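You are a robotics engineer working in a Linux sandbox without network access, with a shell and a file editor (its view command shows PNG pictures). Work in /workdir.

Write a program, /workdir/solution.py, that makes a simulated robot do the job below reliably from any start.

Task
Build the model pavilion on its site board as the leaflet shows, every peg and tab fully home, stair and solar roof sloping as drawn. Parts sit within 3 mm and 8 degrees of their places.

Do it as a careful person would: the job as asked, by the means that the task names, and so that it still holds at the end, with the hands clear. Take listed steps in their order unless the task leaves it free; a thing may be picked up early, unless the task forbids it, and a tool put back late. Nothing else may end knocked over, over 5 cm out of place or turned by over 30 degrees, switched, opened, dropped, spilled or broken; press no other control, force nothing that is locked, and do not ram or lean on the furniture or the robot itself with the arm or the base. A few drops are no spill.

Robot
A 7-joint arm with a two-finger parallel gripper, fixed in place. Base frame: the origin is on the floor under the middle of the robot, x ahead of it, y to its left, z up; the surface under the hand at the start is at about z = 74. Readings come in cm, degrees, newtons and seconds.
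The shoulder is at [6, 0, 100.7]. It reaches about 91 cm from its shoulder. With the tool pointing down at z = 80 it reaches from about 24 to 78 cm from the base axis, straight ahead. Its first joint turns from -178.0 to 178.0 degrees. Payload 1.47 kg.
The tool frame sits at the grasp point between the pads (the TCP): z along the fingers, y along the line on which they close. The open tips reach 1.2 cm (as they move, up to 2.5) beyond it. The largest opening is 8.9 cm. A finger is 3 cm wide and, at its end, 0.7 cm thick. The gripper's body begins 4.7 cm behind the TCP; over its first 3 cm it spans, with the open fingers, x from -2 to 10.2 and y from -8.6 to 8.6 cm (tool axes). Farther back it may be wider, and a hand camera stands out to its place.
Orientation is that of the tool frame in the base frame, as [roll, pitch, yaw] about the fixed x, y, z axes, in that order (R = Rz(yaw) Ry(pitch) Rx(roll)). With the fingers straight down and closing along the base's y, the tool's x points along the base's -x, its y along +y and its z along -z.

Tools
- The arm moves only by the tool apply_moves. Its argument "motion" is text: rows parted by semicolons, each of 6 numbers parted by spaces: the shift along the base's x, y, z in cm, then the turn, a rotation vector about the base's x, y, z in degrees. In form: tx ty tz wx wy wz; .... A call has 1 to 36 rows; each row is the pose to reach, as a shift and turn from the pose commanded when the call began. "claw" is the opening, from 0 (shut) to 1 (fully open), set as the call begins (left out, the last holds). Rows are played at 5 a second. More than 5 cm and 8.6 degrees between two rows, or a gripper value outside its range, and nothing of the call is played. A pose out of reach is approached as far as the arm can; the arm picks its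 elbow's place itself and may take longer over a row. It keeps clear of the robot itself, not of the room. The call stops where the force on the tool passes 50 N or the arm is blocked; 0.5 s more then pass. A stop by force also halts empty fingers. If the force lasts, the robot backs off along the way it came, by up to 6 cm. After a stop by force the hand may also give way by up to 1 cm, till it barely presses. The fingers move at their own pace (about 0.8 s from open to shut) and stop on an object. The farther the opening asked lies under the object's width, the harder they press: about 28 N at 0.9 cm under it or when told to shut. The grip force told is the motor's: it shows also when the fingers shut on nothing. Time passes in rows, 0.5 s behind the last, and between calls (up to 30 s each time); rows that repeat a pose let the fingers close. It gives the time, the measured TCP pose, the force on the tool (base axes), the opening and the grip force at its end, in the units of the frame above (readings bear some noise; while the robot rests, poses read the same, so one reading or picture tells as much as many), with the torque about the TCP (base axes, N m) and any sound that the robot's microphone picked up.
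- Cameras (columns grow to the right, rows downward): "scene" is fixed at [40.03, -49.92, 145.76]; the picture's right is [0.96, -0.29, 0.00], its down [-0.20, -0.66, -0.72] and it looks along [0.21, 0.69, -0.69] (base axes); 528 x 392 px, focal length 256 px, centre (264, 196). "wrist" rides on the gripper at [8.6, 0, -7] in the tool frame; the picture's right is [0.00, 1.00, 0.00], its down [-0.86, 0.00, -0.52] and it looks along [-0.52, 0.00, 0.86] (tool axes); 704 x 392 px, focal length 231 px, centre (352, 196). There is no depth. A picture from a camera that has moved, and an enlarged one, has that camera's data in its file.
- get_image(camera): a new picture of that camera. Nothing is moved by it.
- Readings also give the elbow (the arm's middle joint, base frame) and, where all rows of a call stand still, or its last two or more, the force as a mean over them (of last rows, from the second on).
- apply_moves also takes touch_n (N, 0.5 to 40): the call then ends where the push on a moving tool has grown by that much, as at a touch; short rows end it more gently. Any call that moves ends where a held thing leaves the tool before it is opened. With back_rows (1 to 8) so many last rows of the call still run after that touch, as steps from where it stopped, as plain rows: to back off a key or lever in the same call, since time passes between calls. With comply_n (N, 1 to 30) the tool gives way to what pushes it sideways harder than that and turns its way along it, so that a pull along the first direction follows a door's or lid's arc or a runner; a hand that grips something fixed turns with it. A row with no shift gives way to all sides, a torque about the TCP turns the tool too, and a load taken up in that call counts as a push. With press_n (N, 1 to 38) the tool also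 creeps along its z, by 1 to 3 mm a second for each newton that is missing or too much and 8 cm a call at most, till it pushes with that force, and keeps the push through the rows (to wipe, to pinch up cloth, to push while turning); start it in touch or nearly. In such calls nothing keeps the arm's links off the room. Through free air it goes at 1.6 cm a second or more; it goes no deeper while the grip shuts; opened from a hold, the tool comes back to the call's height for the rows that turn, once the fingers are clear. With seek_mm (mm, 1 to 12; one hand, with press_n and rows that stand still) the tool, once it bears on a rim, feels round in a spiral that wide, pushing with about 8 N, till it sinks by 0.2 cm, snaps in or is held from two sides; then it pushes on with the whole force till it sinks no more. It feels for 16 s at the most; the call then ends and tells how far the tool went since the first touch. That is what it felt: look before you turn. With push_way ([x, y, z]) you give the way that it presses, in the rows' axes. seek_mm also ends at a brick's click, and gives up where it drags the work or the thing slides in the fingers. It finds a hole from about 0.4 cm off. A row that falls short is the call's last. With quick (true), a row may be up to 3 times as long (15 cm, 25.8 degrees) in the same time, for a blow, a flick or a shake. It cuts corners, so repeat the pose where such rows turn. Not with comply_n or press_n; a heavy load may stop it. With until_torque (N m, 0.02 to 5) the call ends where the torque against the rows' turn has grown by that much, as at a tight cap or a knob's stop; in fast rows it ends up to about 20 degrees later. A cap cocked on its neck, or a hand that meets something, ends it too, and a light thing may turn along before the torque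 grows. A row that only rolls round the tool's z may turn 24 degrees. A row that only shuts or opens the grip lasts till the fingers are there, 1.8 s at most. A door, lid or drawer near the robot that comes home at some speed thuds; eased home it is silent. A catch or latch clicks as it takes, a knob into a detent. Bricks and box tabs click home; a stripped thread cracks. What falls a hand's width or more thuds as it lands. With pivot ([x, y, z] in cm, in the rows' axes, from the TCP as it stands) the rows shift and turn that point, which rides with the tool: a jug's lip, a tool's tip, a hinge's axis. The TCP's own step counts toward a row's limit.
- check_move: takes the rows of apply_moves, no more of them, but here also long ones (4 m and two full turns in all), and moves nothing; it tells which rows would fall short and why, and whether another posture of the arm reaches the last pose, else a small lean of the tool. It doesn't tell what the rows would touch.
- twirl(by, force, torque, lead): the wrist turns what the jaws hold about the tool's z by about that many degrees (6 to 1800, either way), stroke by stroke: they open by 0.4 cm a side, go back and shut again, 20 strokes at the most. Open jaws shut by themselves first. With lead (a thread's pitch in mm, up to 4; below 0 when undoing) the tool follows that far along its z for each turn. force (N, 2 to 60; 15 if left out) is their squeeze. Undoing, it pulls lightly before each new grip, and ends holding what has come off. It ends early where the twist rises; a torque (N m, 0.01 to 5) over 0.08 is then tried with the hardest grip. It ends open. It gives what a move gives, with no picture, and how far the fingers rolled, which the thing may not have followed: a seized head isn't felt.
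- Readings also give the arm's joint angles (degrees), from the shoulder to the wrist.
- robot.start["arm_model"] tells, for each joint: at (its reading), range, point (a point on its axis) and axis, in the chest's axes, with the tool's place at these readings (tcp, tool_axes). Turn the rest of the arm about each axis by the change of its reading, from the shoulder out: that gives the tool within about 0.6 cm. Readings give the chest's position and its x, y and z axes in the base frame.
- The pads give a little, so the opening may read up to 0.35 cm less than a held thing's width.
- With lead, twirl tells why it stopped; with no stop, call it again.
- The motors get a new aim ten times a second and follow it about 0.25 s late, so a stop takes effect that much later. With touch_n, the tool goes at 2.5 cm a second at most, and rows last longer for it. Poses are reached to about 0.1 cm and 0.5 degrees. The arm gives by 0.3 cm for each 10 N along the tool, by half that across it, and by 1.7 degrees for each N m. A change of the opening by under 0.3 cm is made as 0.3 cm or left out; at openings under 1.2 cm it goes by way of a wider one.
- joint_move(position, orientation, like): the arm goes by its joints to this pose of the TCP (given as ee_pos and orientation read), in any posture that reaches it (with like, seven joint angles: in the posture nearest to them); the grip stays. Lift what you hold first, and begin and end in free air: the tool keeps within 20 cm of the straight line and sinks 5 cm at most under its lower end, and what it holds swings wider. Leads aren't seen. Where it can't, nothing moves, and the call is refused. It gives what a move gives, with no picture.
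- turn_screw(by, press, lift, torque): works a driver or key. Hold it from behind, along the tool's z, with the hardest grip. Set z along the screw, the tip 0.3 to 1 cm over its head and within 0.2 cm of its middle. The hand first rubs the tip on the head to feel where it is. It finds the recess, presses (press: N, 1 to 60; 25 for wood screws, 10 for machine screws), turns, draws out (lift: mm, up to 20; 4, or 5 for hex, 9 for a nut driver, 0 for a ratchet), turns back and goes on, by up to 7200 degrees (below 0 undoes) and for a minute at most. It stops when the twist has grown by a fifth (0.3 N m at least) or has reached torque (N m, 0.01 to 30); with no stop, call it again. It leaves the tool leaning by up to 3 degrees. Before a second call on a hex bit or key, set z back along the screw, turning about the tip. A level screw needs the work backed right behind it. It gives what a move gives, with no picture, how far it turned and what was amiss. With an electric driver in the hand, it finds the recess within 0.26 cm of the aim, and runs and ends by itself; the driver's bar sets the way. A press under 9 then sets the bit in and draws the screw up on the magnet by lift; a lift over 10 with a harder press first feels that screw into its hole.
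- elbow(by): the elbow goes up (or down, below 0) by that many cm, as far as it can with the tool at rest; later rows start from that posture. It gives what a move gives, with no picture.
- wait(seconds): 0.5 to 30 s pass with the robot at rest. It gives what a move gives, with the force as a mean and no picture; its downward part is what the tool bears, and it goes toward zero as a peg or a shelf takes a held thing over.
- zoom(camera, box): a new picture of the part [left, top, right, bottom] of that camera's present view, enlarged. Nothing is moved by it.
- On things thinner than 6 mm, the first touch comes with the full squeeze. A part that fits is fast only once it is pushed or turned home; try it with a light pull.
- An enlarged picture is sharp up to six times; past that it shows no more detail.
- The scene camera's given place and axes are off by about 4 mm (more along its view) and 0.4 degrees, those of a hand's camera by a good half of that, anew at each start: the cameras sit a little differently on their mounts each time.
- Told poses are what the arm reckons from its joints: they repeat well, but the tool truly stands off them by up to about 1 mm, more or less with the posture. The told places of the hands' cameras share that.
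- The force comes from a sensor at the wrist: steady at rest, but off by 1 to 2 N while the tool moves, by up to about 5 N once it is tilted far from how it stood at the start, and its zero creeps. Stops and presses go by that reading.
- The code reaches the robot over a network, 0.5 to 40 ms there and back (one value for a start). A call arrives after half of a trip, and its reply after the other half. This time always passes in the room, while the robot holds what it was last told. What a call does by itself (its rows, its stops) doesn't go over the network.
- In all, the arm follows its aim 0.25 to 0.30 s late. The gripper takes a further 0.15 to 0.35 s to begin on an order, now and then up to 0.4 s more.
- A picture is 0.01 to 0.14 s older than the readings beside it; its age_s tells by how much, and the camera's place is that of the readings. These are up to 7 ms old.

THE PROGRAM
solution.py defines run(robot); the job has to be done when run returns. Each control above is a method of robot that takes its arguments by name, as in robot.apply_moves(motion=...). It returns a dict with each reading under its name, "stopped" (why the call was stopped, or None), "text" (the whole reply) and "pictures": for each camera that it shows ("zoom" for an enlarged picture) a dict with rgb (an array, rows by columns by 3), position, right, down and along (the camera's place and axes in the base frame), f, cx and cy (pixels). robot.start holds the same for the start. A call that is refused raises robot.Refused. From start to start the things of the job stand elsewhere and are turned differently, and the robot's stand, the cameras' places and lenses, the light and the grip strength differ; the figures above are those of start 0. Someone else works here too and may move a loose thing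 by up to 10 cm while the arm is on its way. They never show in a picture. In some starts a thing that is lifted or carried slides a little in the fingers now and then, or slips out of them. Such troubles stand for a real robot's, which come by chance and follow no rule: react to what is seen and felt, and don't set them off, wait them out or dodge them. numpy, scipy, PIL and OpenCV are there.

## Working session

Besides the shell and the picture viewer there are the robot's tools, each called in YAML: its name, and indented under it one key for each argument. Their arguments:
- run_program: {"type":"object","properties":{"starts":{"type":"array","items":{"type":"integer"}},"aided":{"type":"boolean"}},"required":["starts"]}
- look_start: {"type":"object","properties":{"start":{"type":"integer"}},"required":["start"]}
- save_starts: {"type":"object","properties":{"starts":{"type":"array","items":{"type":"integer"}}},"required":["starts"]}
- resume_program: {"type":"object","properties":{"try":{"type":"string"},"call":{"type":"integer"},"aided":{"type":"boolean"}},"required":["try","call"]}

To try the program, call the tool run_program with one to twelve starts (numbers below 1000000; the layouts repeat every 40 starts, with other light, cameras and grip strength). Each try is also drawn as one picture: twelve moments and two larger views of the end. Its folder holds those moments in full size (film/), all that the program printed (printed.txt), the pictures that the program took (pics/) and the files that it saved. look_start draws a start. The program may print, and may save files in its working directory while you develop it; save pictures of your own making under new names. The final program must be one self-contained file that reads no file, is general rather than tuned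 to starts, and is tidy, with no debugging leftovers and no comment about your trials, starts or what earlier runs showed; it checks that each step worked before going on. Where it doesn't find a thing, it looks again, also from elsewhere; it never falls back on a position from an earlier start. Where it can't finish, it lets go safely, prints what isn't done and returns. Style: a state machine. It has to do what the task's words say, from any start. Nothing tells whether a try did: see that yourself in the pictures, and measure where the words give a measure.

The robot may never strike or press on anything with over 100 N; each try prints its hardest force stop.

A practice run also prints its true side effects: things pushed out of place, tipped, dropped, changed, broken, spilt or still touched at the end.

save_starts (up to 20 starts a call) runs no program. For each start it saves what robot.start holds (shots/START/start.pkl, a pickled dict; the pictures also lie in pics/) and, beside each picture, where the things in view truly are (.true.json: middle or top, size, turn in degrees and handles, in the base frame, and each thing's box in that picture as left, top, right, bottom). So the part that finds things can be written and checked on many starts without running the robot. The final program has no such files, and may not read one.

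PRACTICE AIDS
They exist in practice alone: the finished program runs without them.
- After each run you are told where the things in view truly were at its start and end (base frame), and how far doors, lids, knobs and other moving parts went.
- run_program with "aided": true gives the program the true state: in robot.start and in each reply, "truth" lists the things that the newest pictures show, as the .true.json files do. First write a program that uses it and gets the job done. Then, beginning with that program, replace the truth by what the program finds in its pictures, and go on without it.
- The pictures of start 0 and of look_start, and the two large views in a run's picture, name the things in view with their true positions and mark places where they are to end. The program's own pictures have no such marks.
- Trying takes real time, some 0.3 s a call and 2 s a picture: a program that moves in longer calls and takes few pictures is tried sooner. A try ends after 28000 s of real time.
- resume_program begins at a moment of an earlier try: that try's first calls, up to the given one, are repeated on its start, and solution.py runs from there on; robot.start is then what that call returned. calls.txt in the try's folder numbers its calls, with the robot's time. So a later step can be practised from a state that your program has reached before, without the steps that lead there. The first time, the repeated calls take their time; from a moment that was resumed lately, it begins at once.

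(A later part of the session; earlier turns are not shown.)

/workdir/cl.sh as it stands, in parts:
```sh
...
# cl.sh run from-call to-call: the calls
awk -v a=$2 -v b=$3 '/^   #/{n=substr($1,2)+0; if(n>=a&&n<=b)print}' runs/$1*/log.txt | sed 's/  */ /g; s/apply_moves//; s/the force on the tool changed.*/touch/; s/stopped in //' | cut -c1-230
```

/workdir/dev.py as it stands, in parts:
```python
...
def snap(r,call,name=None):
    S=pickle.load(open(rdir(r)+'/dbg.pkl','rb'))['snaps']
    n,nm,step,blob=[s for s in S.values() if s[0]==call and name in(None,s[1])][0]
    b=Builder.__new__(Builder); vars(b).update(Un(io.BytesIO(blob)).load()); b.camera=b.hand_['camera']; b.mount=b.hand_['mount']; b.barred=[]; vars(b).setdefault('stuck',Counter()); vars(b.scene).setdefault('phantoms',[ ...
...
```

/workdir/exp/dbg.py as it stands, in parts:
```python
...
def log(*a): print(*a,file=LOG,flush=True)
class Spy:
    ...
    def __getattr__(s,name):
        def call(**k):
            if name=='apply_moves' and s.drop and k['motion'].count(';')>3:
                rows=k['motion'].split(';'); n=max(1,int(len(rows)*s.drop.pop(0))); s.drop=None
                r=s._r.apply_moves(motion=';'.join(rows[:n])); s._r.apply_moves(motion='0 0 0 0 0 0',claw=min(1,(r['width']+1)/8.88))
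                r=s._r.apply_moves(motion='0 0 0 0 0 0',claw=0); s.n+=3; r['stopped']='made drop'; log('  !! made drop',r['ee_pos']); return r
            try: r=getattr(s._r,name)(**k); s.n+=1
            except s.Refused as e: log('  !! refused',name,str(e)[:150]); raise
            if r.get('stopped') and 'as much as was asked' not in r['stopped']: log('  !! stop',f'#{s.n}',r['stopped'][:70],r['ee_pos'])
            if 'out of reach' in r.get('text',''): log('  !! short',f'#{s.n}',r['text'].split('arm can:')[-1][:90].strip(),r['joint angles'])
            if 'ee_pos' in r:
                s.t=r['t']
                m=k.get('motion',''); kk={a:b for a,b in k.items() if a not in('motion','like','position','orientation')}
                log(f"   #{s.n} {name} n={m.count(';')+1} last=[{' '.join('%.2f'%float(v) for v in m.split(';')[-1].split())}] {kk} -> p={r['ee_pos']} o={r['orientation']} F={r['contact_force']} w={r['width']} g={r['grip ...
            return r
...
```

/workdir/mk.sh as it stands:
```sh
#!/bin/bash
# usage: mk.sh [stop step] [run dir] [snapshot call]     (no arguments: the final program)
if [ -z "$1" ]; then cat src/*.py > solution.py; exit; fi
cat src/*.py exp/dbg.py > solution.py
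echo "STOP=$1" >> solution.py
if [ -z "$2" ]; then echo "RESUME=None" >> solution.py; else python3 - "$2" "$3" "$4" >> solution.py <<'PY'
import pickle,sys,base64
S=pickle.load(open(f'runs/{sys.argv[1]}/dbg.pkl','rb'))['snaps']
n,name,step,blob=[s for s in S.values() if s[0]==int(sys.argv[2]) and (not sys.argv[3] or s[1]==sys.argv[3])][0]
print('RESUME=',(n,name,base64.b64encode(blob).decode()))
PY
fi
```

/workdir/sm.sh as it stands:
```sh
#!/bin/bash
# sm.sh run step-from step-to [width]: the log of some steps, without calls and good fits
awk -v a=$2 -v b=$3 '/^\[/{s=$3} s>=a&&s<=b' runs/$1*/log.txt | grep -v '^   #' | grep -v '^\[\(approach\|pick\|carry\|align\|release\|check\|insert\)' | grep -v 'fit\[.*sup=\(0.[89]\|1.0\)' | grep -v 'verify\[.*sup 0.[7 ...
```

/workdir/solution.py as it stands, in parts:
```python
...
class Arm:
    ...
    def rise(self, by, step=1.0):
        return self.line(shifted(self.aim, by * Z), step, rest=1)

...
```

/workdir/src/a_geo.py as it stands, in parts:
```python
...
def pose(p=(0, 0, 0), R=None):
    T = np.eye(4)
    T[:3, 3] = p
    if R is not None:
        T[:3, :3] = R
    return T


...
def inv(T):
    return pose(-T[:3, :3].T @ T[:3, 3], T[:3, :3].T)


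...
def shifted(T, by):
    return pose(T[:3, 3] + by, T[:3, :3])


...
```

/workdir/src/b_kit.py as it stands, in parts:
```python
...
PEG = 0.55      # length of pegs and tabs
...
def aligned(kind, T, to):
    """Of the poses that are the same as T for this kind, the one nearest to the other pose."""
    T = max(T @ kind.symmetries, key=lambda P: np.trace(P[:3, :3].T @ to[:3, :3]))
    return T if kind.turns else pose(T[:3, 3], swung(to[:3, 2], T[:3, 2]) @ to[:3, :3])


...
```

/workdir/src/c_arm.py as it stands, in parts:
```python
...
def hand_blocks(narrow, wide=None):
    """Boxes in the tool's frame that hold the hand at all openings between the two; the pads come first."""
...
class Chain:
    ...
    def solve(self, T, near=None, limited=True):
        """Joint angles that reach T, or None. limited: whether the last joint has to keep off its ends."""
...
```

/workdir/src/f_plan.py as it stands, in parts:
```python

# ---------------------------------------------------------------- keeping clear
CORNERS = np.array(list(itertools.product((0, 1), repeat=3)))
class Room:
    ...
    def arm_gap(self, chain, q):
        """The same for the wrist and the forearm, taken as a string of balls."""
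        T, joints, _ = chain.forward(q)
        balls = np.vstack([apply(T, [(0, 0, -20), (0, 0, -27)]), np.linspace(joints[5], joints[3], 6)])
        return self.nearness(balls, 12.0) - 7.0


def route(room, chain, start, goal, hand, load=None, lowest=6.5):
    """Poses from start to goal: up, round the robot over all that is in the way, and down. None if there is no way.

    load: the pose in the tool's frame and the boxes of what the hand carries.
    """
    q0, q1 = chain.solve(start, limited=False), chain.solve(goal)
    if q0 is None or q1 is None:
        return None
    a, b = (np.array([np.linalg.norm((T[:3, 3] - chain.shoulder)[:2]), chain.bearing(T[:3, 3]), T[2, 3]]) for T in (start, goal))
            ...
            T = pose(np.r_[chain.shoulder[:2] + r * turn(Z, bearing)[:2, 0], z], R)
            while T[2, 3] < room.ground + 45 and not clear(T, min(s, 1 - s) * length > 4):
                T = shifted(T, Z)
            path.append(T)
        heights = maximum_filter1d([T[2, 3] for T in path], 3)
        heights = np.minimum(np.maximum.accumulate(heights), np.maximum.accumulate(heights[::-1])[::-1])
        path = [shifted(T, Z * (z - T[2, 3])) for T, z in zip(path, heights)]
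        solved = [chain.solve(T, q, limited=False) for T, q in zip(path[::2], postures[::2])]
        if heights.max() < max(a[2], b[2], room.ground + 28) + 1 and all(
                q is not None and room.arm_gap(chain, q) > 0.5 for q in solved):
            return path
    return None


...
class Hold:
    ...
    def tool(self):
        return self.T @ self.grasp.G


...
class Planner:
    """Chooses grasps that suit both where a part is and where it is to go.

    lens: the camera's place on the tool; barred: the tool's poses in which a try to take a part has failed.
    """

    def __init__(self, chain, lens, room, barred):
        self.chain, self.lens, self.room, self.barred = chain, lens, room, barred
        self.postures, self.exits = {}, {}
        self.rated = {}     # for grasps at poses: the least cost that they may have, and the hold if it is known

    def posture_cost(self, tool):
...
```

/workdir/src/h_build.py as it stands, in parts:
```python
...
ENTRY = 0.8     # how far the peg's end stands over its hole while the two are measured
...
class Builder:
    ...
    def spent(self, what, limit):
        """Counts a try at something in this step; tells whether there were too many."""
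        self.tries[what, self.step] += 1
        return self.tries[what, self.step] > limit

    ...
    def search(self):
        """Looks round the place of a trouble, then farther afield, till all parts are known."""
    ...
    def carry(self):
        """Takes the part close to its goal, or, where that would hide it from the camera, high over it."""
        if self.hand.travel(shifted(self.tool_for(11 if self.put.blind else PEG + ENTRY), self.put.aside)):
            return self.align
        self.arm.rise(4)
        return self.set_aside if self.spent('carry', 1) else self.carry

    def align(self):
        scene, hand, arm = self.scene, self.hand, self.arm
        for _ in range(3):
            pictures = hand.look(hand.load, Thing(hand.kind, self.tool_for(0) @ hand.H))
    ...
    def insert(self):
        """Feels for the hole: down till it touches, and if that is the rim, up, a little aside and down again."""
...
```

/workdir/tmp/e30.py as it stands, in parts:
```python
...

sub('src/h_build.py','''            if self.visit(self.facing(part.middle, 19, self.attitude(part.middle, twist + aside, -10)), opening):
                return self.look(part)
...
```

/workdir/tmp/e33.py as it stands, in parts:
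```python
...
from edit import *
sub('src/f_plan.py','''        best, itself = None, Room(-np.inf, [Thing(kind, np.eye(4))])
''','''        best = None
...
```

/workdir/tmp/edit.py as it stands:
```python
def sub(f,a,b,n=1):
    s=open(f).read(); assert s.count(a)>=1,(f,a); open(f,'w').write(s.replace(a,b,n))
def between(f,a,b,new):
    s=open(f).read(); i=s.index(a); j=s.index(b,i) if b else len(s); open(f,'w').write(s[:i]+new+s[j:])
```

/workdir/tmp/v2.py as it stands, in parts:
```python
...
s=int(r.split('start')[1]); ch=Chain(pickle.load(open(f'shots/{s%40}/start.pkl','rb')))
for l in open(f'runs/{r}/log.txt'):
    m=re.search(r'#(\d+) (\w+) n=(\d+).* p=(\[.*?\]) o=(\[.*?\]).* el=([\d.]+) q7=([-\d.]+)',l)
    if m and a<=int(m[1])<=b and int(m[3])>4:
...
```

```bash
cd /workdir; awk '/^\[/{s=$3} s==16' runs/032_start55/log.txt | sed 's/  */ /g; s/apply_moves//; s/the force on the tool changed.*/touch/; s/stopped in //' | cut -c1-220 | head -34; cat tmp/z3.py
```

```text
[approach] step 16 call 434 t=623 real=743
 #435  n=18 last=[31.93 -43.58 -10.14 -17.27 -2.14 100.18] {'claw': 0.3828828828828828} -> p=[71.78, -7.07, 87.0] o=[179.9, 15.0, 146.9] F=[0.3, 0.0, -0.7] w=3.4 g=0.2 el=122.0 q=[-16, 34, 15, 90, -22, 44, -138] 
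 #436  n=2 last=[-0.00 -0.01 -0.31 -0.05 0.02 -0.01] {} -> p=[71.74, -7.16, 86.71] o=[-180.0, 15.1, 146.7] F=[-0.1, 0.0, -0.8] w=3.4 g=0.0 el=121.9 q=[-16, 35, 15, 91, -22, 44, -137] 
 fit[confirm] #438 stair: d=[ 0.01 -0. -0.01] r=[0.04 0.01 0.03] sup=0.96 n=655 at [74.12 -6.62 74.56] tilt 0.4
[pick] step 16 call 438 t=634 real=749
 #439  n=2 last=[0.05 -0.10 -1.53 0.41 0.25 0.29] {} -> p=[71.75, -7.3, 85.14] o=[179.7, 14.6, 147.1] F=[0.3, 0.3, -1.1] w=3.4 g=0.0 el=121.4 q=[-17, 36, 15, 91, -22, 42, -138] 
 #440  n=10 last=[0.02 0.02 -4.99 -0.04 0.02 -0.01] {'touch_n': 4} -> p=[71.8, -7.27, 80.14] o=[179.7, 14.6, 147.2] F=[0.5, -0.1, -0.7] w=3.4 g=0.1 el=119.6 q=[-16, 41, 13, 92, -25, 37, -136] 
 #441  n=1 last=[0.01 0.01 0.01 -0.04 0.02 -0.03] {} -> p=[71.81, -7.26, 80.19] o=[179.6, 14.7, 147.2] F=[0.2, 0.0, -0.9] w=3.4 g=0.0 el=119.6 q=[-16, 41, 13, 92, -25, 37, -136] 
 #442  n=1 last=[0.00 0.00 0.00 0.00 0.00 0.00] {'claw': 0.0} -> p=[71.81, -7.27, 80.19] o=[179.7, 14.7, 147.2] F=[0.3, -0.1, -0.9] w=2.12 g=27.7 el=119.6 q=[-16, 41, 13, 92, -25, 37, -136] 
 #443  n=4 last=[0.00 0.00 1.10 0.00 0.00 0.00] {} -> p=[71.79, -7.25, 81.36] o=[179.6, 14.7, 147.1] F=[0.2, 0.1, -1.1] w=2.12 g=28.0 el=120.12 q=[-16, 40, 14, 92, -24, 38, -136] 
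[carry] step 16 call 443 t=642 real=753
 #444  n=5 last=[0.00 0.00 4.00 0.00 0.00 0.00] {} -> p=[71.8, -7.22, 85.29] o=[179.6, 14.7, 147.2] F=[0.2, 0.4, -1.0] w=2.12 g=28.2 el=121.39 q=[-17, 36, 15, 91, -22, 43, -138] 
[carry] step 16 call 444 t=644 real=755
 #445  n=5 last=[0.00 0.00 4.00 0.00 0.00 0.00] {} -> p=[71.77, -7.2, 89.31] o=[179.6, 14.7, 147.2] F=[0.1, 0.2, -1.4] w=2.12 g=28.0 el=122.5 q=[-17, 33, 16, 89, -21, 48, -139] 
[set_aside] step 16 call 445 t=646 real=757
[carry] step 16 call 445 t=646 real=757
 #446  n=21 last=[-7.77 34.85 -6.36 -0.49 -0.05 -33.23] {} -> p=[64.08, 27.58, 82.87] o=[-179.9, 15.2, 114.2] F=[-0.1, 0.9, -1.2] w=2.12 g=28.0 el=118.11 q=[22, 44, 12, 77, -26, 64, -71] 
 #447  n=4 last=[-0.01 0.01 -1.39 0.03 -0.01 -0.03] {'touch_n': 5} -> p=[63.98, 27.54, 81.55] o=[-179.9, 15.2, 114.2] F=[0.0, 0.7, -1.2] w=2.12 g=28.3 el=117.71 q=[22, 45, 11, 78, -26, 62, -70] 
[align] step 16 call 447 t=652 real=761
 fit[measure_load] #449 stair: d=[-0.03 0.03 -0. ] r=[-0.01 0.14 0.23] sup=0.92 n=487 at [66.27 26.75 75.94] tilt 0.0
[lay_down] step 16 call 449 t=652 real=763
 #450  n=4 last=[-0.03 0.04 -0.77 -0.12 -0.00 0.18] {} -> p=[64.0, 27.68, 80.81] o=[-179.9, 15.2, 114.2] F=[-0.2, 0.3, -1.1] w=2.12 g=28.3 el=117.39 q=[22, 46, 11, 78, -27, 62, -70] 
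 #451  n=12 last=[0.00 -0.01 -1.11 0.00 -0.01 0.01] {'touch_n': 3} -> p=[64.02, 27.7, 80.17] o=[-179.9, 15.2, 114.2] F=[0.1, 0.3, -0.4] w=2.12 g=28.0 el=117.2 q=[22, 46, 11, 78, -27, 61, -70] STOP row 11: touch
[release] step 16 call 451 t=657 real=766
 #452  n=1 last=[0.00 0.00 0.00 0.00 0.00 0.00] {'claw': 0.3828828828828828} -> p=[64.02, 27.7, 80.17] o=[-179.9, 15.2, 114.2] F=[0.0, 0.2, -0.9] w=3.4 g=0.1 el=117.2 q=[22, 46, 11, 78, -27, 61, -70] 
 #453  n=6 last=[0.01 0.00 5.00 0.00 0.00 0.00] {} -> p=[64.03, 27.65, 85.17] o=[-179.9, 15.2, 114.3] F=[-0.1, 0.5, -0.9] w=3.4 g=0.0 el=118.8 q=[22, 42, 12, 76, -26, 66, -72] 
[check] step 16 call 453 t=660 real=767
 fit[check] #455 stair: d=[ 0.01 -0.02 -0.03] r=[0.45 0.1 0.23] sup=0.97 n=650 at [66.32 26.89 74.53] tilt 0.5
[choose] step 16 call 455 t=660 real=768
 grasp stair G [1. 2.1 6.4] z [ 0. 0. -1.] w 1.4 costs 2.54 0.28 0.27 play 1.3 1.3 lean 0>1 seat
[approach] step 16 call 455 t=660 real=770
 #456  n=5 last=[-0.03 -0.81 2.26 14.35 6.27 -0.01] {'claw': 0.30405405405405406} -> p=[63.94, 26.97, 87.5] o=[-180.0, -0.3, 114.4] F=[-0.3, 0.5, -0.4] w=2.72 g=0.1 el=120.1 q=[12, 40, 19, 78, -13, 64, -82] 
 #457  n=2 last=[0.01 -0.02 -0.01 0.03 0.00 -0.04] {} -> p=[64.01, 26.84, 87.47] o=[-179.9, -0.3, 114.2] F=[0.1, 0.3, -0.5] w=2.72 g=0.1 el=120.1 q=[12, 40, 19, 78, -13, 64, -82] 
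 fit[confirm] #459 stair: d=[ 0. -0. -0.01] r=[ 0.02 -0.02 0.02] sup=0.94 n=681 at [66.31 26.88 74.48] tilt 0.6
from dev import *
import cProfile,pstats
r,c=sys.argv[1],int(sys.argv[2])
b=snap(r,c,'choose'); b.tries=Counter()
class H: camera=b.camera
b.hand=H; t0=time.time(); pr=cProfile.Profile(); prof=len(sys.argv)>3
if prof: pr.enable()
s=b.choose(); pr.disable()
print(r,c,'%.0fs'%(time.time()-t0),s.__name__,b.part.kind.name)
if s==b.approach: print('w %.1f'%b.take.grasp.width,'%.2f %.2f %.2f'%(b.take.grasp.cost,b.take.cost,b.put.cost),b.seating,'down',-b.put.T[2,:3],'low %.1f'%apply(b.put.T,b.part.kind.shape.points)[:,2].min(),'lean %.0f>%.0f'%tuple(angle_between(h.tool[:3,2],-Z) for h in (b.take,b.put)),flush=True)
if prof: pstats.Stats(pr).sort_stats('cumtime').print_stats(22)
```

```bash
cd /workdir; cat dev.py; cat > tmp/z7.py <<'E'
from dev import *
import re
r,c=sys.argv[1],int(sys.argv[2])
b=snap(r,c,'carry')
line=[l for l in open(f'runs/{r}/log.txt') if l.startswith(f'   #{c} ')][0]
p=eval(re.search(r'p=(\[.*?\])',line).group(1)); o=eval(re.search(r' o=(\[.*?\])',line).group(1)); w=float(re.search(r' w=([\d.]+)',line).group(1))
T=pose(p,Rotation.from_euler('xyz',o,degrees=True).as_matrix())
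H=b.hand_['H']; kind=b.hand_['kind']
goal=shifted(shifted(aligned(kind,b.put.T,b.put.tool@H),(11 if b.put.blind else PEG+ENTRY)*Z)@inv(H),b.put.aside)
print(b.put.blind,b.put.aside,goal[:3,3],b.chain.solve(T,limited=False),b.chain.solve(goal))
room=b.scene.room()
import builtins
src=open('src/f_plan.py').read(); i=src.index('def route('); j=src.index('# ------',i)
code=src[i:j].replace("        if heights.max() <","        print(pull,heights.round(0),[None if q is None else round(room.arm_gap(chain,q),1) for q in solved])\n        if heights.max() <")
exec(code,globals())
print(route(room,b.chain,T,goal,hand_blocks(round(w,1),round(w,1)),(H,kind.shape.blocks)) is not None)
E
python3 tmp/z7.py 032_start55 443 2>&1 | tail -12 || true
```

```text
import glob,pickle,json,sys,time
for _f in sorted(glob.glob('/workdir/src/*.py')): exec(compile(open(_f).read(),_f,'exec'))
np.set_printoptions(suppress=True,precision=3,linewidth=200)
NAMES={'grey lift core':CORE,'white column':COLUMN,'orange wall':WALL,'yellow end wall':END_WALL,'teal window screen':SCREEN,'round tree':ROUND_TREE,'pointed tree':POINTED_TREE,'red stair':STAIRS,'solar roof':SOLAR,'gold lantern':LANTERN,'white upper floor':FLOOR,'grey roof':ROOF,'blue dome':DOME,'model site board':BOARD}
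def truth(s):
    out={}
    for c in ('scene','wrist'):
        for x in json.load(open(f'/workdir/shots/{s}/pics/000_{c}.true.json'))['things']: out[(x['name'],tuple(x['centre']))]=x
    return [x for x in out.values() if x['name'] in NAMES]
def tpose(x):
    k=NAMES[x['name']]; T=level(*x['centre'],x['yaw']); return k,T@pose(-k.shape.middle)
def survey_pics(path,mount=np.eye(4)):
    D=pickle.load(open(path,'rb')); out=[]
    for d in D['log']:
        st=d['state']; T=pose(st['ee_pos'],Rotation.from_euler('xyz',st['orientation'],degrees=True).as_matrix())
        out.append(Picture(mosaic(d['full'],d['tiles']),T,st['width'],mount))
    return out
def draw(p,things,scale=1,col=(255,0,255),others=None):
    im=np.clip(p.rgb,0,255).astype(np.uint8)[...,::-1].copy()
    if scale!=1: im=cv2.resize(im,None,fx=scale,fy=scale,interpolation=cv2.INTER_AREA if scale<1 else cv2.INTER_CUBIC)
    for t in things:
        tr=Trace(t,p,[o for o in (things if others is None else others) if o is not t],0.1)
        for u,v in tr.uv*scale: im[min(int(v),im.shape[0]-1),min(int(u),im.shape[1]-1)]=col
    return im
def tile(ims,cols):
    h=max(i.shape[0] for i in ims); w=max(i.shape[1] for i in ims); rows=(len(ims)+cols-1)//cols
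    M=np.zeros((rows*h,cols*w,3),np.uint8)
    for k,i in enumerate(ims): M[k//cols*h:k//cols*h+i.shape[0],k%cols*w:k%cols*w+i.shape[1]]=i
    return M
def world(s):
    o,K=pickle.load(open(f'tmp/w{s}.pkl','rb')); tb=Table.__new__(Table); tb.z=74.0; tb.outline=o
    return tb,[Thing(globals()[n],T) for n,T in K]
def crop(p,t,things=None,size=240,half=None):
    c=p.project(t.middle); h=(half or t.kind.shape.radius*1.5+0.8)*p.scale(t.middle); k=size/2/h
    M=np.array([[k,0,size/2-k*c[0]+0.5*k-0.5],[0,k,size/2-k*c[1]+0.5*k-0.5]])
    im=cv2.warpAffine(np.clip(p.rgb,0,255).astype(np.uint8)[...,::-1].copy(),M,(size,size),flags=cv2.INTER_CUBIC)
    tr=Trace(t,p,[o for o in things or [] if o is not t],0.1)
    for u,v in (tr.uv-c)*k+size/2:
        if 0<=u<size and 0<=v<size: im[int(v),int(u)]=(255,0,255)
    return im
import io,os
class Un(pickle.Unpickler):
    def persistent_load(s,n): return globals()[n]
def rdir(r): return glob.glob(f'/workdir/runs/{r}*')[0] if not os.path.isdir(f'/workdir/runs/{r}') else f'/workdir/runs/{r}'
def snap(r,call,name=None):
    S=pickle.load(open(rdir(r)+'/dbg.pkl','rb'))['snaps']
    n,nm,step,blob=[s for s in S.values() if s[0]==call and name in(None,s[1])][0]
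    b=Builder.__new__(Builder); vars(b).update(Un(io.BytesIO(blob)).load()); b.camera=b.hand_['camera']; b.mount=b.hand_['mount']; b.barred=[]; vars(b).setdefault('stuck',Counter()); vars(b.scene).setdefault('phantoms',[]); return b
@lru_cache(None)
def calls_of(r):
    """(number as in log.txt, name) of all calls"""
    C=[[int(l.split()[0]),l.split()[3]] for l in open(rdir(r)+'/calls.txt')]
    if r.startswith('026'):
        n=0
        for l in open(rdir(r)+'/log.txt'):
            if l.startswith('   #'): n=int(l.split()[0][1:])
            if l.startswith('['): n=int(l.split()[4])
            if '!! refused' in l:
                k=next(i for i,c in enumerate(C) if c[0]>n and c[1] not in('get_image','zoom'))
                for c in C[k:]: c[0]+=1
    return C
def raw(r,call):
    C=[c[0] for c in calls_of(r) if c[1] in('get_image','zoom')]
    F=sorted([f for f in glob.glob(rdir(r)+'/pics/*.png') if '/000_' not in f],key=lambda f:int(os.path.basename(f).split('_')[0]))
    f=F[C.index(call)-len(C)]; j=json.load(open(f[:-4]+'.json'))
    return dict({k:np.array(v) if isinstance(v,list) else v for k,v in j.items()},rgb=cv2.imread(f)[...,::-1].copy())
def pic(r,call,b,opening=0,scan=False):
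    w=raw(r,call)
    if scan: w=mosaic(w,[raw(r,call+i) for i in range(1,5)])
    return Picture(w,camera_of(w)@inv(b.camera),opening,b.mount)
def scans(r,b,upto,since=0):
    C=calls_of(r)
    return [pic(r,c[0],b,0,True) for i,c in enumerate(C) if c[1]=='get_image' and since<=c[0]<=upto and [x[1] for x in C[i+1:i+5]]==['zoom']*4]
@lru_cache(None)
def metas(r):
    C=[c[0] for c in calls_of(r) if c[1] in('get_image','zoom')]
    F=sorted([f for f in glob.glob(rdir(r)+'/pics/*.json') if '/000_' not in f and 'true' not in f],key=lambda f:int(os.path.basename(f).split('_')[0]))
    return [(c,json.load(open(f))) for c,f in zip(C[-len(F):],F[-len(C):])]
@lru_cache(12)
def rawpic(r,c,scan):
    w=raw(r,c); return mosaic(w,[raw(r,c+i) for i in range(1,5)]) if scan else w
def logged(r,n,T,tool,op,f,centre):
    for c,j in metas(r)[::-1]:
        if c<=n and np.linalg.norm(T[:3,3]-j['position'])<0.7 and T[:3,2]@j['along']>0.999 and T[:3,0]@j['right']>0.999:
            for k in (1,2):
                if abs(k*j['f']-f)<0.01 and abs(k*j['cx']-centre[0])<0.01 and abs(k*j['cy']-centre[1])<0.01:
                    p=Picture(rawpic(r,c,k==2),tool,op,np.eye(4)); p.T=T; return p
def fits(r,kinds=None,who=None,calls=None,most=2):
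    for n,w,k,T0,T1,spread,frame,others,ps in pickle.load(open(rdir(r)+'/dbg.pkl','rb'))['fits']:
        if (kinds is None or k in kinds) and (who is None or w in who) and len(ps)<=most and (calls is None or n in calls):
            yield n,w,k,T0,T1,spread,frame,[Thing(globals()[a],T) for a,T in others],[logged(r,n,*p) for p in ps]
False [1.2 0.  0. ] [47.514 47.446 82.862] [  -4.901   38.49     0.      92.709  -11.052   36.082 -143.843] [48.38  56.099  0.    53.234  1.126 85.809  1.907]
0 [82. 82. 88. 88. 88. 88. 88. 88. 88. 88. 88. 88. 88. 88. 88. 88. 88. 88. 88. 88. 88. 88. 88. 88. 88. 88. 88. 94. 94. 94. 95. 95. 95.] [np.float64(5.0), np.float64(5.0), np.float64(5.0), np.float64(5.0), np.float64(5.0), np.float64(5.0), np.float64(5.0), np.float64(5.0), np.float64(5.0), np.float64(5.0), np.float64(5.0), np.float64(5.0), np.float64(5.0), np.float64(5.0), np.float64(5.0), np.float64(5.0), None]
6 [82. 82. 88. 88. 88. 88. 88. 88. 88. 88. 88. 88. 88. 88. 88. 88. 88. 88. 88. 88. 88. 88. 88. 88. 88. 90. 94. 95. 95. 95. 95. 95. 95.] [np.float64(5.0), np.float64(5.0), np.float64(5.0), np.float64(5.0), np.float64(5.0), np.float64(5.0), np.float64(5.0), np.float64(5.0), np.float64(5.0), np.float64(5.0), np.float64(5.0), np.float64(5.0), np.float64(5.0), np.float64(5.0), np.float64(5.0), np.float64(5.0), None]
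14 [82. 82. 88. 88. 88. 88. 88. 88. 88. 88. 88. 88. 88. 88. 88. 88. 88. 88. 88. 88. 88. 88. 88. 88. 88. 94. 95. 95. 95. 95. 95. 95. 95.] [np.float64(5.0), np.float64(5.0), np.float64(5.0), np.float64(5.0), np.float64(5.0), np.float64(5.0), np.float64(5.0), np.float64(5.0), np.float64(5.0), np.float64(5.0), np.float64(5.0), np.float64(5.0), np.float64(5.0), np.float64(5.0), np.float64(5.0), np.float64(5.0), None]
24 [82. 83. 88. 88. 88. 88. 88. 88. 88. 88. 88. 88. 88. 88. 88. 88. 88. 88. 88. 88. 88. 88. 88. 88. 91. 94. 95. 95. 95. 96. 96. 96. 95.] [np.float64(5.0), np.float64(5.0), np.float64(5.0), np.float64(5.0), np.float64(5.0), np.float64(5.0), np.float64(5.0), np.float64(5.0), np.float64(5.0), np.float64(5.0), np.float64(5.0), np.float64(5.0), np.float64(5.0), np.float64(5.0), np.float64(5.0), np.float64(5.0), None]
False
```

```bash
cd /workdir; python3 - <<'E'
import sys; sys.path.insert(0,'tmp')
from edit import *
sub('src/h_build.py','''        self.arm.rise(4)
        return self.set_aside if self.spent('carry', 1) else self.carry
''','''        self.arm.rise(4)
        if not self.spent('carry', 1):
            return self.carry
        self.barred.append(self.put.tool)
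        return self.set_aside
''')
sub('src/f_plan.py',"barred: the tool's poses in which a try to take a part has failed.","barred: the tool's poses in which a try has failed.")
E
./mk.sh 20; python3 -c "import ast;ast.parse(open('solution.py').read())"
```

```text
(no output)
```

run_program:
  starts: [40,41,43,44]

```text
start 40: the program ran to its end; ended at 862 s after 564 calls; force stops 0; side effects: none; picture: runs/033_start40/film.png
truly, at the start (base frame, cm): model site board middle [49.2, 36.6, 74.9], turned -45.0 degrees; grey lift core middle [37.9, 18.6, 76.5], turned -143.0 degrees; orange wall middle [14.9, 49.7, 76.9], turned -41.0 degrees; yellow end wall middle [55.9, 16.9, 77.2], turned -43.0 degrees; teal window screen middle [54.7, 10.3, 76.9], turned -43.0 degrees; round tree middle [23.2, 54.1, 76.8], turned -165.0 degrees; orange wall middle [20.4, 44.9, 76.9], turned -41.0 degrees; yellow end wall middle [59.2, 13.9, 77.2], turned -43.0 degrees; teal window screen middle [51.9, 7.4, 76.9], turned -43.0 degrees; round tree middle [34.1, 74.3, 76.8], turned 31.0 degrees; pointed tree middle [30.9, 30.5, 77.5], turned 71.0 degrees; red stair middle [68.6, 0.0, 76.9], turned 76.0 degrees; solar roof middle [84.8, -3.1, 75.1], turned 70.0 degrees; gold lantern middle [77.4, 6.4, 75.2], turned -16.0 degrees; white upper floor middle [34.5, 57.7, 76.5], turned -40.0 degrees; grey roof middle [70.5, 22.1, 74.9], turned -49.0 degrees
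truly, at the end (base frame, cm): model site board middle [49.2, 36.6, 74.9], turned -45.0 degrees; yellow end wall middle [44.1, 44.0, 83.0], turned 135.0 degrees; round tree middle [38.3, 37.7, 78.0], turned -59.0 degrees; yellow end wall middle [53.1, 34.9, 83.0], turned -45.0 degrees; round tree middle [46.0, 29.9, 78.0], turned 76.0 degrees; pointed tree middle [53.1, 24.9, 78.7], turned 11.0 degrees; solar roof middle [51.2, 37.0, 86.4], turned -45.0 degrees; gold lantern middle [47.2, 40.8, 90.1], turned 30.0 degrees; white upper floor middle [48.6, 39.4, 82.7], turned -45.0 degrees; grey roof middle [48.7, 39.4, 86.1], turned -45.0 degrees; blue dome middle [47.2, 40.8, 87.8], turned 176.0 degrees; leaflet middle [73.8, 51.3, 87.3], turned -27.0 degrees; model parts holder middle [19.8, 45.4, 74.5], turned -41.0 degrees; model parts holder middle [59.4, 8.9, 74.5], turned -43.0 degrees
built 20 real 1104 s 4:hops4 11:hops5 14:lay_

start 41: the program ran to its end; ended at 766 s after 516 calls; force stops 0; side effects: none; picture: runs/033_start41/film.png
truly, at the start (base frame, cm): model site board middle [38.5, 2.3, 74.9], turned -3.0 degrees; grey lift core middle [57.6, -8.0, 76.5], turned -46.0 degrees; white column middle [27.5, 36.0, 77.2], turned -90.0 degrees; white column middle [27.5, 31.0, 77.2], turned -90.0 degrees; white column middle [27.5, 26.0, 77.2], turned -90.0 degrees; white column middle [27.5, 21.0, 77.2], turned -90.0 degrees; orange wall middle [33.0, 35.0, 76.9], turned -90.0 degrees; yellow end wall middle [33.3, -21.5, 77.2], turned -91.0 degrees; teal window screen middle [27.5, -25.0, 76.9], turned -91.0 degrees; round tree middle [32.8, 51.6, 76.8], turned -72.0 degrees; orange wall middle [33.0, 27.8, 76.9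], turned -90.0 degrees; yellow end wall middle [33.2, -26.0, 77.2], turned -91.0 degrees; teal window screen middle [23.5, -24.9, 76.9], turned -91.0 degrees; round tree middle [33.3, 44.9, 76.8], turned -82.0 degrees; pointed tree middle [48.7, 20.4, 77.5], turned -106.0 degrees; red stair middle [45.7, -38.8, 76.8], turned -160.0 degrees
truly, at the end (base frame, cm): model site board middle [38.5, 2.3, 74.9], turned -3.0 degrees; orange wall middle [38.1, 7.8, 77.7], turned -3.0 degrees; yellow end wall middle [29.8, 4.2, 83.0], turned -3.0 degrees; teal window screen middle [36.3, 7.9, 82.7], turned -3.0 degrees; round tree middle [40.7, -4.8, 78.0], turned 125.0 degrees; yellow end wall middle [42.5, 3.6, 83.0], turned -3.0 degrees; round tree middle [29.7, -4.3, 78.0], turned 141.0 degrees; pointed tree middle [49.2, -3.8, 78.7], turned -140.0 degrees; red stair middle [45.1, 4.7, 78.0], turned -4.0 degrees; solar roof middle [39.6, 3.7, 86.4], turned -3.0 degrees; gold lantern middle [34.2, 4.0, 90.1], turned -65.0 degrees; white upper floor middle [36.1, 3.9, 82.7], turned -3.0 degrees; grey roof middle [36.2, 3.9, 86.1], turned -3.0 degrees; blue dome middle [34.2, 4.0, 87.8], turned -162.0 degrees; model parts holder middle [33.0, 28.5, 74.5], turned -90.0 degrees; leaflet middle [76.9, -1.8, 87.3], turned -91.0 degrees
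built 20 real 962 s 11:hops4

start 43: the program ran to its end; ended at 750 s after 525 calls; force stops 0; side effects: none; picture: runs/033_start43/film.png
truly, at the start (base frame, cm): model site board middle [52.2, 2.2, 74.9], turned 3.0 degrees; grey lift core middle [35.3, 12.5, 76.5], turned 97.0 degrees; white column middle [32.5, 36.0, 77.2], turned -90.0 degrees; white column middle [32.5, 31.0, 77.2], turned -90.0 degrees; white column middle [32.5, 26.0, 77.2], turned -90.0 degrees; white column middle [32.5, 21.0, 77.2], turned -90.0 degrees; orange wall middle [38.0, 35.0, 76.9], turned -90.0 degrees; yellow end wall middle [41.5, -20.5, 77.2], turned -90.0 degrees; teal window screen middle [35.8, -24.0, 76.9], turned -90.0 degrees; round tree middle [32.6, 46.7, 76.8], turned -119.0 degrees; orange wall middle [38.0, 27.8, 76.9], turned -90.0 degrees; yellow end wall middle [41.5, -25.0, 77.2], turned -90.0 degrees; teal window screen middle [31.8, -24.0, 76.9], turned -90.0 degrees; round tree middle [50.8, 32.2, 76.8], turned -93.0 degrees; pointed tree middle [28.3, 30.2, 77.5], turned -149.0 degrees; red stair middle [32.3, -48.6, 76.8], turned 67.0 degrees
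truly, at the end (base frame, cm): model site board middle [52.3, 2.2, 74.9], turned 3.0 degrees; white column middle [43.1, 7.2, 78.0], turned -130.0 degrees; orange wall middle [51.3, 7.7, 77.7], turned 3.0 degrees; yellow end wall middle [43.4, 3.2, 83.0], turned 3.0 degrees; teal window screen middle [49.5, 7.5, 82.7], turned 4.0 degrees; round tree middle [55.2, -4.6, 78.0], turned 93.0 degrees; yellow end wall middle [56.2, 3.9, 83.0], turned 3.0 degrees; round tree middle [44.2, -5.3, 78.0], turned 149.0 degrees; pointed tree middle [63.6, -2.6, 78.7], turned 153.0 degrees; red stair middle [58.5, 5.3, 78.0], turned 4.0 degrees; solar roof middle [53.3, 3.8, 86.4], turned 3.0 degrees; gold lantern middle [47.8, 3.5, 90.1], turned -66.0 degrees; white upper floor middle [49.7, 3.6, 82.7], turned -177.0 degrees; grey roof middle [49.8, 3.6, 86.1], turned 3.0 degrees; blue dome middle [47.9, 3.5, 87.8], turned 105.0 degrees; leaflet middle [82.6, -1.5, 87.3], turned -95.0 degrees
built 20 real 925 s 12:back 12:sear

start 44: the program ran to its end; ended at 806 s after 541 calls; force stops 0; side effects: none; picture: runs/033_start44/film.png
truly, at the start (base frame, cm): model site board middle [34.6, 34.4, 74.9], turned 133.0 degrees; grey lift core middle [48.1, 41.2, 76.5], turned -58.0 degrees; orange wall middle [9.9, 56.7, 76.9], turned -50.0 degrees; yellow end wall middle [50.4, 22.3, 77.2], turned -49.0 degrees; teal window screen middle [48.4, 15.9, 76.9], turned -49.0 degrees; round tree middle [47.1, 57.0, 76.8], turned 134.0 degrees; orange wall middle [14.5, 51.2, 76.9], turned -50.0 degrees; yellow end wall middle [53.4, 18.9, 77.2], turned -49.0 degrees; teal window screen middle [45.4, 13.3, 76.9], turned -49.0 degrees; round tree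 middle [2.3, 63.6, 76.8], turned 142.0 degrees; pointed tree middle [37.4, 59.2, 77.5], turned -179.0 degrees; red stair middle [76.5, 32.5, 76.8], turned -165.0 degrees; solar roof middle [76.4, 23.8, 75.1], turned -74.0 degrees; gold lantern middle [61.0, 0.7, 75.2], turned 134.0 degrees; white upper floor middle [29.8, 76.3, 76.5], turned 59.0 degrees; grey roof middle [64.0, 28.2, 74.9], turned -44.0 degrees
truly, at the end (base frame, cm): model site board middle [34.6, 34.4, 74.9], turned 133.0 degrees; orange wall middle [31.1, 30.1, 77.7], turned -47.0 degrees; yellow end wall middle [39.6, 26.8, 83.0], turned -48.0 degrees; teal window screen middle [32.3, 28.9, 82.7], turned 133.0 degrees; round tree middle [38.1, 40.9, 78.0], turned -113.0 degrees; yellow end wall middle [30.9, 36.3, 83.0], turned 133.0 degrees; round tree middle [45.5, 32.9, 78.0], turned 92.0 degrees; pointed tree middle [31.2, 46.2, 78.7], turned -164.0 degrees; red stair middle [28.3, 37.2, 78.0], turned 133.0 degrees; solar roof middle [32.9, 34.2, 86.4], turned 132.0 degrees; gold lantern middle [36.6, 30.0, 90.1], turned 179.0 degrees; white upper floor middle [35.3, 31.6, 82.7], turned 133.0 degrees; grey roof middle [35.3, 31.6, 86.1], turned 132.0 degrees; blue dome middle [36.6, 30.0, 87.8], turned -143.0 degrees; model parts holder middle [14.1, 51.8, 74.5], turned -50.0 degrees; model parts holder middle [53.0, 13.9, 74.5], turned -49.0 degrees
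built 20 real 1016 s 14:lay_ 16:hops4
```

```bash
cd /workdir; ./sm.sh 033_start43 12 12 | head -30; awk '/^\[/{s=$3} s==12' runs/033_start43/log.txt | sed 's/  */ /g; s/apply_moves//; s/the force on the tool changed.*/touch/; s/stopped in //' | cut -c1-200 | head -16; ./sm.sh 033_start40 13 14 | grep grasp;  ./sm.sh 033_start44 13 14 | grep grasp
```

```text
[back_off] step 12 call 322 t=440 real=580
[search] step 12 call 323 t=442 real=581
 find roof: 1.68 [62.66 -19.39 74.91] yaw -70 tilt 0 sup 0.94 1.8s
[choose] step 12 call 344 t=456 real=603
 grasp roof G [-2. 0. 3.16] z [0. 0. -1.] w 4.6 costs 1.91 0.05 0.27 play 1.3 1.3 lean 0>0 seat
 == seated roof [0.11 -0.04 -0.02] [0.02 0. 0.01] in tool [-0.04 0.11 0.02] calls 2 -> release
[choose] step 12 call 364 t=489 real=638
 grasp dome G [-1.07 0. 2.49] z [0.26 0. -0.97] w 4.6 costs 2.97 0.26 0.59 play 1.3 1.3 lean 15>15 seat
[approach] step 12 call 313 t=427 real=571
 #314  n=8 last=[5.60 -20.04 -6.44 0.11 0.27 11.76] {'claw': 0.6644144144144143} -> p=[55.66, -20.51, 84.24] o=[-179.8, 0.2, 14.8] F=[-0.5, 0.1, 0.2] w=5.92 g=0.0 el=124.72 q=[-61, 28, 43, 110, -24, 5
 #315  n=2 last=[0.01 0.01 -0.58 -0.04 -0.06 0.01] {} -> p=[55.69, -20.44, 83.68] o=[-179.9, 0.2, 14.8] F=[-0.3, 0.1, 0.4] w=5.92 g=0.1 el=124.62 q=[-60, 29, 42, 110, -24, 51, -20] 
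 fit[confirm] #317 roof: d=[-0. -0. -0.] r=[-0. -0.01 0. ] sup=0.96 n=840 at [ 56.21 -22.42 74.02] tilt 0.2
[pick] step 12 call 317 t=432 real=575
 #318  n=2 last=[-0.02 -0.02 -1.53 -0.03 -0.17 0.01] {} -> p=[55.64, -20.48, 82.11] o=[179.7, -0.1, 14.8] F=[0.0, -0.2, 0.4] w=5.92 g=0.0 el=124.19 q=[-60, 30, 41, 111, -26, 48, -20] 
 #319  n=10 last=[0.01 -0.01 -4.99 0.04 0.00 0.01] {'touch_n': 4} -> p=[55.69, -20.48, 77.18] o=[179.7, 0.0, 14.8] F=[-0.2, 0.1, 0.0] w=5.92 g=0.1 el=122.09 q=[-58, 36, 38, 111, -32, 44, -16] 
 #320  n=1 last=[0.00 -0.00 0.00 0.05 -0.02 0.01] {} -> p=[55.68, -20.49, 77.19] o=[179.7, 0.0, 14.8] F=[-0.1, 0.1, 0.1] w=5.92 g=0.1 el=122.09 q=[-58, 36, 38, 111, -32, 44, -16] 
 #321  n=1 last=[0.00 0.00 0.00 0.00 0.00 0.00] {'claw': 0.0} -> p=[55.7, -20.49, 77.2] o=[179.8, -0.2, 14.9] F=[-0.5, -0.1, 0.1] w=0.0 g=23.0 el=122.11 q=[-58, 36, 38, 111, -32, 43, -16] 
 #322  n=1 last=[0.00 0.00 0.00 0.00 0.00 0.00] {'claw': 0.6644144144144143} -> p=[55.69, -20.49, 77.19] o=[179.8, -0.2, 14.8] F=[-0.5, -0.1, 0.2] w=5.92 g=0.0 el=122.11 q=[-58, 36, 38, 111, -32, 43, 
[back_off] step 12 call 322 t=440 real=580
 #323  n=8 last=[-0.00 0.02 6.50 0.00 0.00 0.00] {} -> p=[55.71, -20.43, 83.72] o=[179.8, -0.2, 14.9] F=[-0.2, 0.2, -0.3] w=5.92 g=0.0 el=124.69 q=[-61, 28, 43, 110, -25, 50, -20] 
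[search] step 12 call 323 t=442 real=581
 #324  n=9 last=[-7.13 1.40 6.97 -1.86 -25.25 -38.25] {'claw': 0.0} -> p=[48.59, -19.1, 90.69] o=[-179.9, -24.9, -24.1] F=[-1.0, -0.5, -0.6] w=0.0 g=22.5 el=130.2 q=[-67, -11, 45, 146, 22, 18, -16] 
 #325  n=2 last=[-0.01 0.01 -0.01 -0.02 -0.01 0.00] {} -> p=[48.58, -19.08, 90.68] o=[-179.9, -24.8, -24.0] F=[-0.5, -0.5, -0.1] w=0.0 g=22.5 el=130.1 q=[-70, -12, 48, 146, 24, 18, -18] 
 #331  n=12 last=[7.53 -4.29 2.05 28.23 16.96 -68.21] {'claw': 0.0} -> p=[56.1, -23.31, 92.68] o=[-179.8, 6.0, -93.9] F=[-0.4, 0.1, 0.3] w=0.0 g=22.8 el=125.49 q=[-65, 26, 45, 98, -13, 66, 77] 
 grasp solar roof G [0. 0.73 2.86] z [0. -0.5 -0.87] w 2.4 costs 0.96 1.20 1.25 play 1.3 1.3 lean 30>30 rest [3.7 65.95 74.61] [-0. -0. -1.]
 grasp solar roof G [0. 0. 2.85] z [0. 0. -1.] w 3.6 costs 1.30 0.07 0.26 play 1.3 1.3 lean 0>0 seat
 grasp lantern G [-0.52 0. 2.74] z [0.26 0. -0.97] w 1.5 costs 1.32 0.25 0.50 play 1.3 1.3 lean 15>15 seat
 grasp solar roof G [0. -0.54 2.63] z [0. 0.26 -0.97] w 2.4 costs 0.72 0.20 0.44 play 1.3 1.3 lean 13>15 rest [62. 34.97 74.54] [-0. -0. -1.]
 grasp solar roof G [0. 0. 2.85] z [0. 0. -1.] w 3.6 costs 1.30 0.07 0.24 play 1.3 1.3 lean 0>0 seat
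 grasp lantern G [0. 0. 2.83] z [0. 0. -1.] w 1.5 costs 1.31 0.00 0.03 play 1.3 1.3 lean 1>0 seat
```

run_program:
  starts: [45,46,48,49]

```text
start 45: the program ran to its end; ended at 751 s after 499 calls; force stops 0; side effects: none; picture: runs/034_start45/film.png
truly, at the start (base frame, cm): model site board middle [52.9, 36.1, 74.9], turned -48.0 degrees; grey lift core middle [31.2, 36.0, 76.5], turned -103.0 degrees; white column middle [12.8, 52.6, 77.2], turned -43.0 degrees; white column middle [16.5, 49.2, 77.2], turned -43.0 degrees; white column middle [20.2, 45.8, 77.2], turned -43.0 degrees; white column middle [23.8, 42.4, 77.2], turned -43.0 degrees; orange wall middle [17.3, 56.0, 76.9], turned -43.0 degrees; yellow end wall middle [61.5, 18.4, 77.2], turned -45.0 degrees; teal window screen middle [60.0, 11.9, 76.9], turned -45.0 degrees; round tree middle [17.1, 62.5, 76.8], turned 32.0 degrees; orange wall middle [22.6, 51.1, 76.9], turned -43.0 degrees; yellow end wall middle [64.7, 15.2, 77.2], turned -45.0 degrees; teal window screen middle [57.1, 9.0, 76.9], turned -45.0 degrees; round tree middle [55.8, 55.0, 76.8], turned -49.0 degrees; pointed tree middle [41.2, 52.2, 77.5], turned 79.0 degrees; red stair middle [60.0, -0.9, 76.8], turned -156.0 degrees
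truly, at the end (base frame, cm): model site board middle [52.9, 36.2, 74.9], turned -48.0 degrees; yellow end wall middle [48.1, 43.9, 83.0], turned 132.0 degrees; round tree middle [49.3, 29.6, 78.0], turned 42.0 degrees; yellow end wall middle [56.7, 34.3, 83.0], turned -48.0 degrees; round tree middle [42.0, 37.8, 78.0], turned -55.0 degrees; pointed tree middle [56.1, 24.3, 78.7], turned 13.0 degrees; solar roof middle [54.7, 36.5, 86.4], turned -48.0 degrees; gold lantern middle [51.0, 40.5, 90.1], turned -61.0 degrees; white upper floor middle [52.4, 39.1, 82.7], turned 132.0 degrees; grey roof middle [52.4, 39.1, 86.1], turned -48.0 degrees; blue dome middle [51.0, 40.5, 87.8], turned 127.0 degrees; leaflet middle [79.3, 57.5, 87.3], turned -48.0 degrees; model parts holder middle [64.7, 10.2, 74.5], turned -45.0 degrees; model parts holder middle [22.1, 51.5, 74.5], turned -43.0 degrees
built 20 real 892 s

start 46: the program ran to its end; ended at 1048 s after 689 calls; force stops 0; side effects: none; picture: runs/034_start46/film.png
truly, at the start (base frame, cm): model site board middle [54.2, 32.7, 74.9], turned -49.0 degrees; grey lift core middle [41.9, 17.6, 76.5], turned -91.0 degrees; orange wall middle [16.1, 48.7, 76.9], turned -46.0 degrees; yellow end wall middle [62.6, 11.0, 77.2], turned -48.0 degrees; teal window screen middle [60.8, 4.6, 76.9], turned -48.0 degrees; round tree middle [33.6, 24.2, 76.8], turned 147.0 degrees; orange wall middle [21.1, 43.5, 76.9], turned -46.0 degrees; yellow end wall middle [65.6, 7.7, 77.2], turned -48.0 degrees; teal window screen middle [57.8, 1.9, 76.9], turned -48.0 degrees; round tree middle [10.6, 60.9, 76.8], turned 96.0 degrees; pointed tree middle [43.3, 56.5, 77.5], turned -145.0 degrees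; red stair middle [79.3, -6.5, 76.8], turned 2.0 degrees; solar roof middle [52.9, 11.0, 75.1], turned 162.0 degrees; gold lantern middle [73.4, -11.0, 75.2], turned -85.0 degrees; white upper floor middle [29.8, 67.1, 76.5], turned 119.0 degrees; grey roof middle [77.5, 19.8, 74.9], turned 133.0 degrees
truly, at the end (base frame, cm): model site board middle [54.2, 32.7, 74.9], turned -49.0 degrees; yellow end wall middle [49.5, 40.4, 83.0], turned 131.0 degrees; round tree middle [50.6, 26.2, 78.0], turned 105.0 degrees; orange wall middle [49.5, 34.2, 77.7], turned -49.0 degrees; yellow end wall middle [58.0, 30.8, 83.0], turned -49.0 degrees; teal window screen middle [50.7, 33.0, 82.7], turned -49.0 degrees; round tree middle [43.3, 34.4, 78.0], turned -23.0 degrees; pointed tree middle [57.3, 20.8, 78.7], turned 134.0 degrees; red stair middle [60.5, 29.6, 78.0], turned -48.0 degrees; solar roof middle [56.1, 33.0, 86.4], turned -49.0 degrees; gold lantern middle [52.4, 37.1, 90.1], turned -28.0 degrees; white upper floor middle [53.7, 35.6, 82.7], turned 131.0 degrees; grey roof middle [53.8, 35.6, 86.1], turned -49.0 degrees; blue dome middle [52.4, 37.1, 87.8], turned 3.0 degrees; leaflet middle [83.0, 44.4, 87.3], turned -54.0 degrees; model parts holder middle [65.4, 2.7, 74.5], turned -47.0 degrees
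built 20 real 1283 s 0:reco 0:sear 0:lay_ 0:lay_ 3:reco 3:sear 12:reco 12:sear 16:lay_ 19:sear

start 48: the program ran to its end; ended at 743 s after 512 calls; force stops 0; side effects: none; picture: runs/034_start48/film.png
truly, at the start (base frame, cm): model site board middle [35.3, 28.9, 74.9], turned -30.0 degrees; grey lift core middle [34.8, 51.9, 76.5], turned -155.0 degrees; orange wall middle [9.4, 51.5, 76.9], turned -44.0 degrees; yellow end wall middle [50.9, 15.5, 77.2], turned -43.0 degrees; teal window screen middle [49.6, 9.0, 76.9], turned -43.0 degrees; round tree middle [36.3, 56.4, 75.2], turned 9.0 degrees; orange wall middle [14.6, 46.5, 76.9], turned -44.0 degrees; yellow end wall middle [54.2, 12.5, 77.2], turned -43.0 degrees; teal window screen middle [46.9, 6.0, 76.9], turned -43.0 degrees; round tree middle [4.0, 40.7, 76.8], turned 70.0 degrees; pointed tree middle [41.1, 54.2, 77.5], turned 137.0 degrees; red stair middle [67.9, -5.0, 76.8], turned -31.0 degrees; solar roof middle [57.9, 22.6, 75.1], turned 21.0 degrees; gold lantern middle [44.0, 3.1, 75.2], turned 81.0 degrees; white upper floor middle [26.7, 71.0, 76.5], turned -124.0 degrees; grey roof middle [65.2, 28.5, 74.9], turned -42.0 degrees
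truly, at the end (base frame, cm): model site board middle [35.3, 28.7, 74.9], turned -30.0 degrees; yellow end wall middle [28.4, 34.6, 83.0], turned -30.0 degrees; round tree middle [33.9, 21.4, 78.0], turned -93.0 degrees; yellow end wall middle [39.5, 28.1, 83.0], turned -30.0 degrees; round tree middle [24.4, 27.0, 78.0], turned 175.0 degrees; pointed tree middle [42.0, 18.5, 78.7], turned 79.0 degrees; solar roof middle [37.0, 29.6, 86.4], turned -31.0 degrees; gold lantern middle [32.2, 32.4, 90.1], turned 95.0 degrees; white upper floor middle [33.9, 31.3, 82.7], turned 150.0 degrees; grey roof middle [34.0, 31.4, 86.1], turned -30.0 degrees; blue dome middle [32.2, 32.3, 87.8], turned -160.0 degrees; model parts holder middle [14.1, 47.0, 74.5], turned -44.0 degrees; model parts holder middle [54.4, 7.5, 74.5], turned -43.0 degrees; leaflet middle [62.4, 58.1, 87.3], turned -47.0 degrees
built 20 real 871 s

start 49: the program ran to its end; ended at 761 s after 557 calls; force stops 0; side effects: none; picture: runs/034_start49/film.png
truly, at the start (base frame, cm): model site board middle [45.2, -4.4, 74.9], turned 91.0 degrees; grey lift core middle [25.3, 8.9, 76.5], turned 29.0 degrees; white column middle [28.6, 30.5, 77.2], turned -89.0 degrees; white column middle [28.7, 25.5, 77.2], turned -89.0 degrees; white column middle [28.8, 20.5, 77.2], turned -89.0 degrees; white column middle [28.9, 15.5, 77.2], turned -89.0 degrees; orange wall middle [34.2, 29.6, 76.9], turned -89.0 degrees; yellow end wall middle [35.7, -22.6, 77.2], turned -90.0 degrees; teal window screen middle [30.0, -26.2, 76.9], turned -90.0 degrees; round tree middle [41.2, 34.8, 76.8], turned -12.0 degrees; orange wall middle [34.3, 22.4, 76.9], turned -89.0 degrees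; yellow end wall middle [35.7, -27.1, 77.2], turned -90.0 degrees; teal window screen middle [26.0, -26.2, 76.9], turned -90.0 degrees; round tree middle [35.1, 40.3, 76.8], turned 46.0 degrees; pointed tree middle [30.4, 5.6, 77.5], turned 146.0 degrees; red stair middle [27.4, -11.9, 76.8], turned -115.0 degrees
truly, at the end (base frame, cm): model site board middle [45.1, -4.4, 74.9], turned 91.0 degrees; white column middle [39.6, -0.6, 78.0], turned 167.0 degrees; orange wall middle [39.6, -5.2, 77.7], turned -89.0 degrees; yellow end wall middle [43.9, -13.4, 83.0], turned -89.0 degrees; teal window screen middle [39.7, -7.0, 82.7], turned -89.0 degrees; round tree middle [52.3, -12.7, 78.0], turned -54.0 degrees; yellow end wall middle [43.6, -0.6, 83.0], turned -89.0 degrees; round tree middle [52.0, -1.7, 78.0], turned -11.0 degrees; pointed tree middle [50.3, 6.7, 78.7], turned 167.0 degrees; red stair middle [42.2, 2.0, 78.0], turned 92.0 degrees; solar roof middle [43.7, -3.5, 86.4], turned 91.0 degrees; gold lantern middle [43.9, -9.0, 90.1], turned 10.0 degrees; white upper floor middle [43.7, -6.9, 82.7], turned -89.0 degrees; grey roof middle [43.8, -7.0, 86.1], turned 91.0 degrees; blue dome middle [43.9, -9.0, 87.8], turned -61.0 degrees; leaflet middle [71.0, -14.4, 87.3], turned -90.0 degrees
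built 20 real 952 s 10:hops3 14:back 14:sear
```

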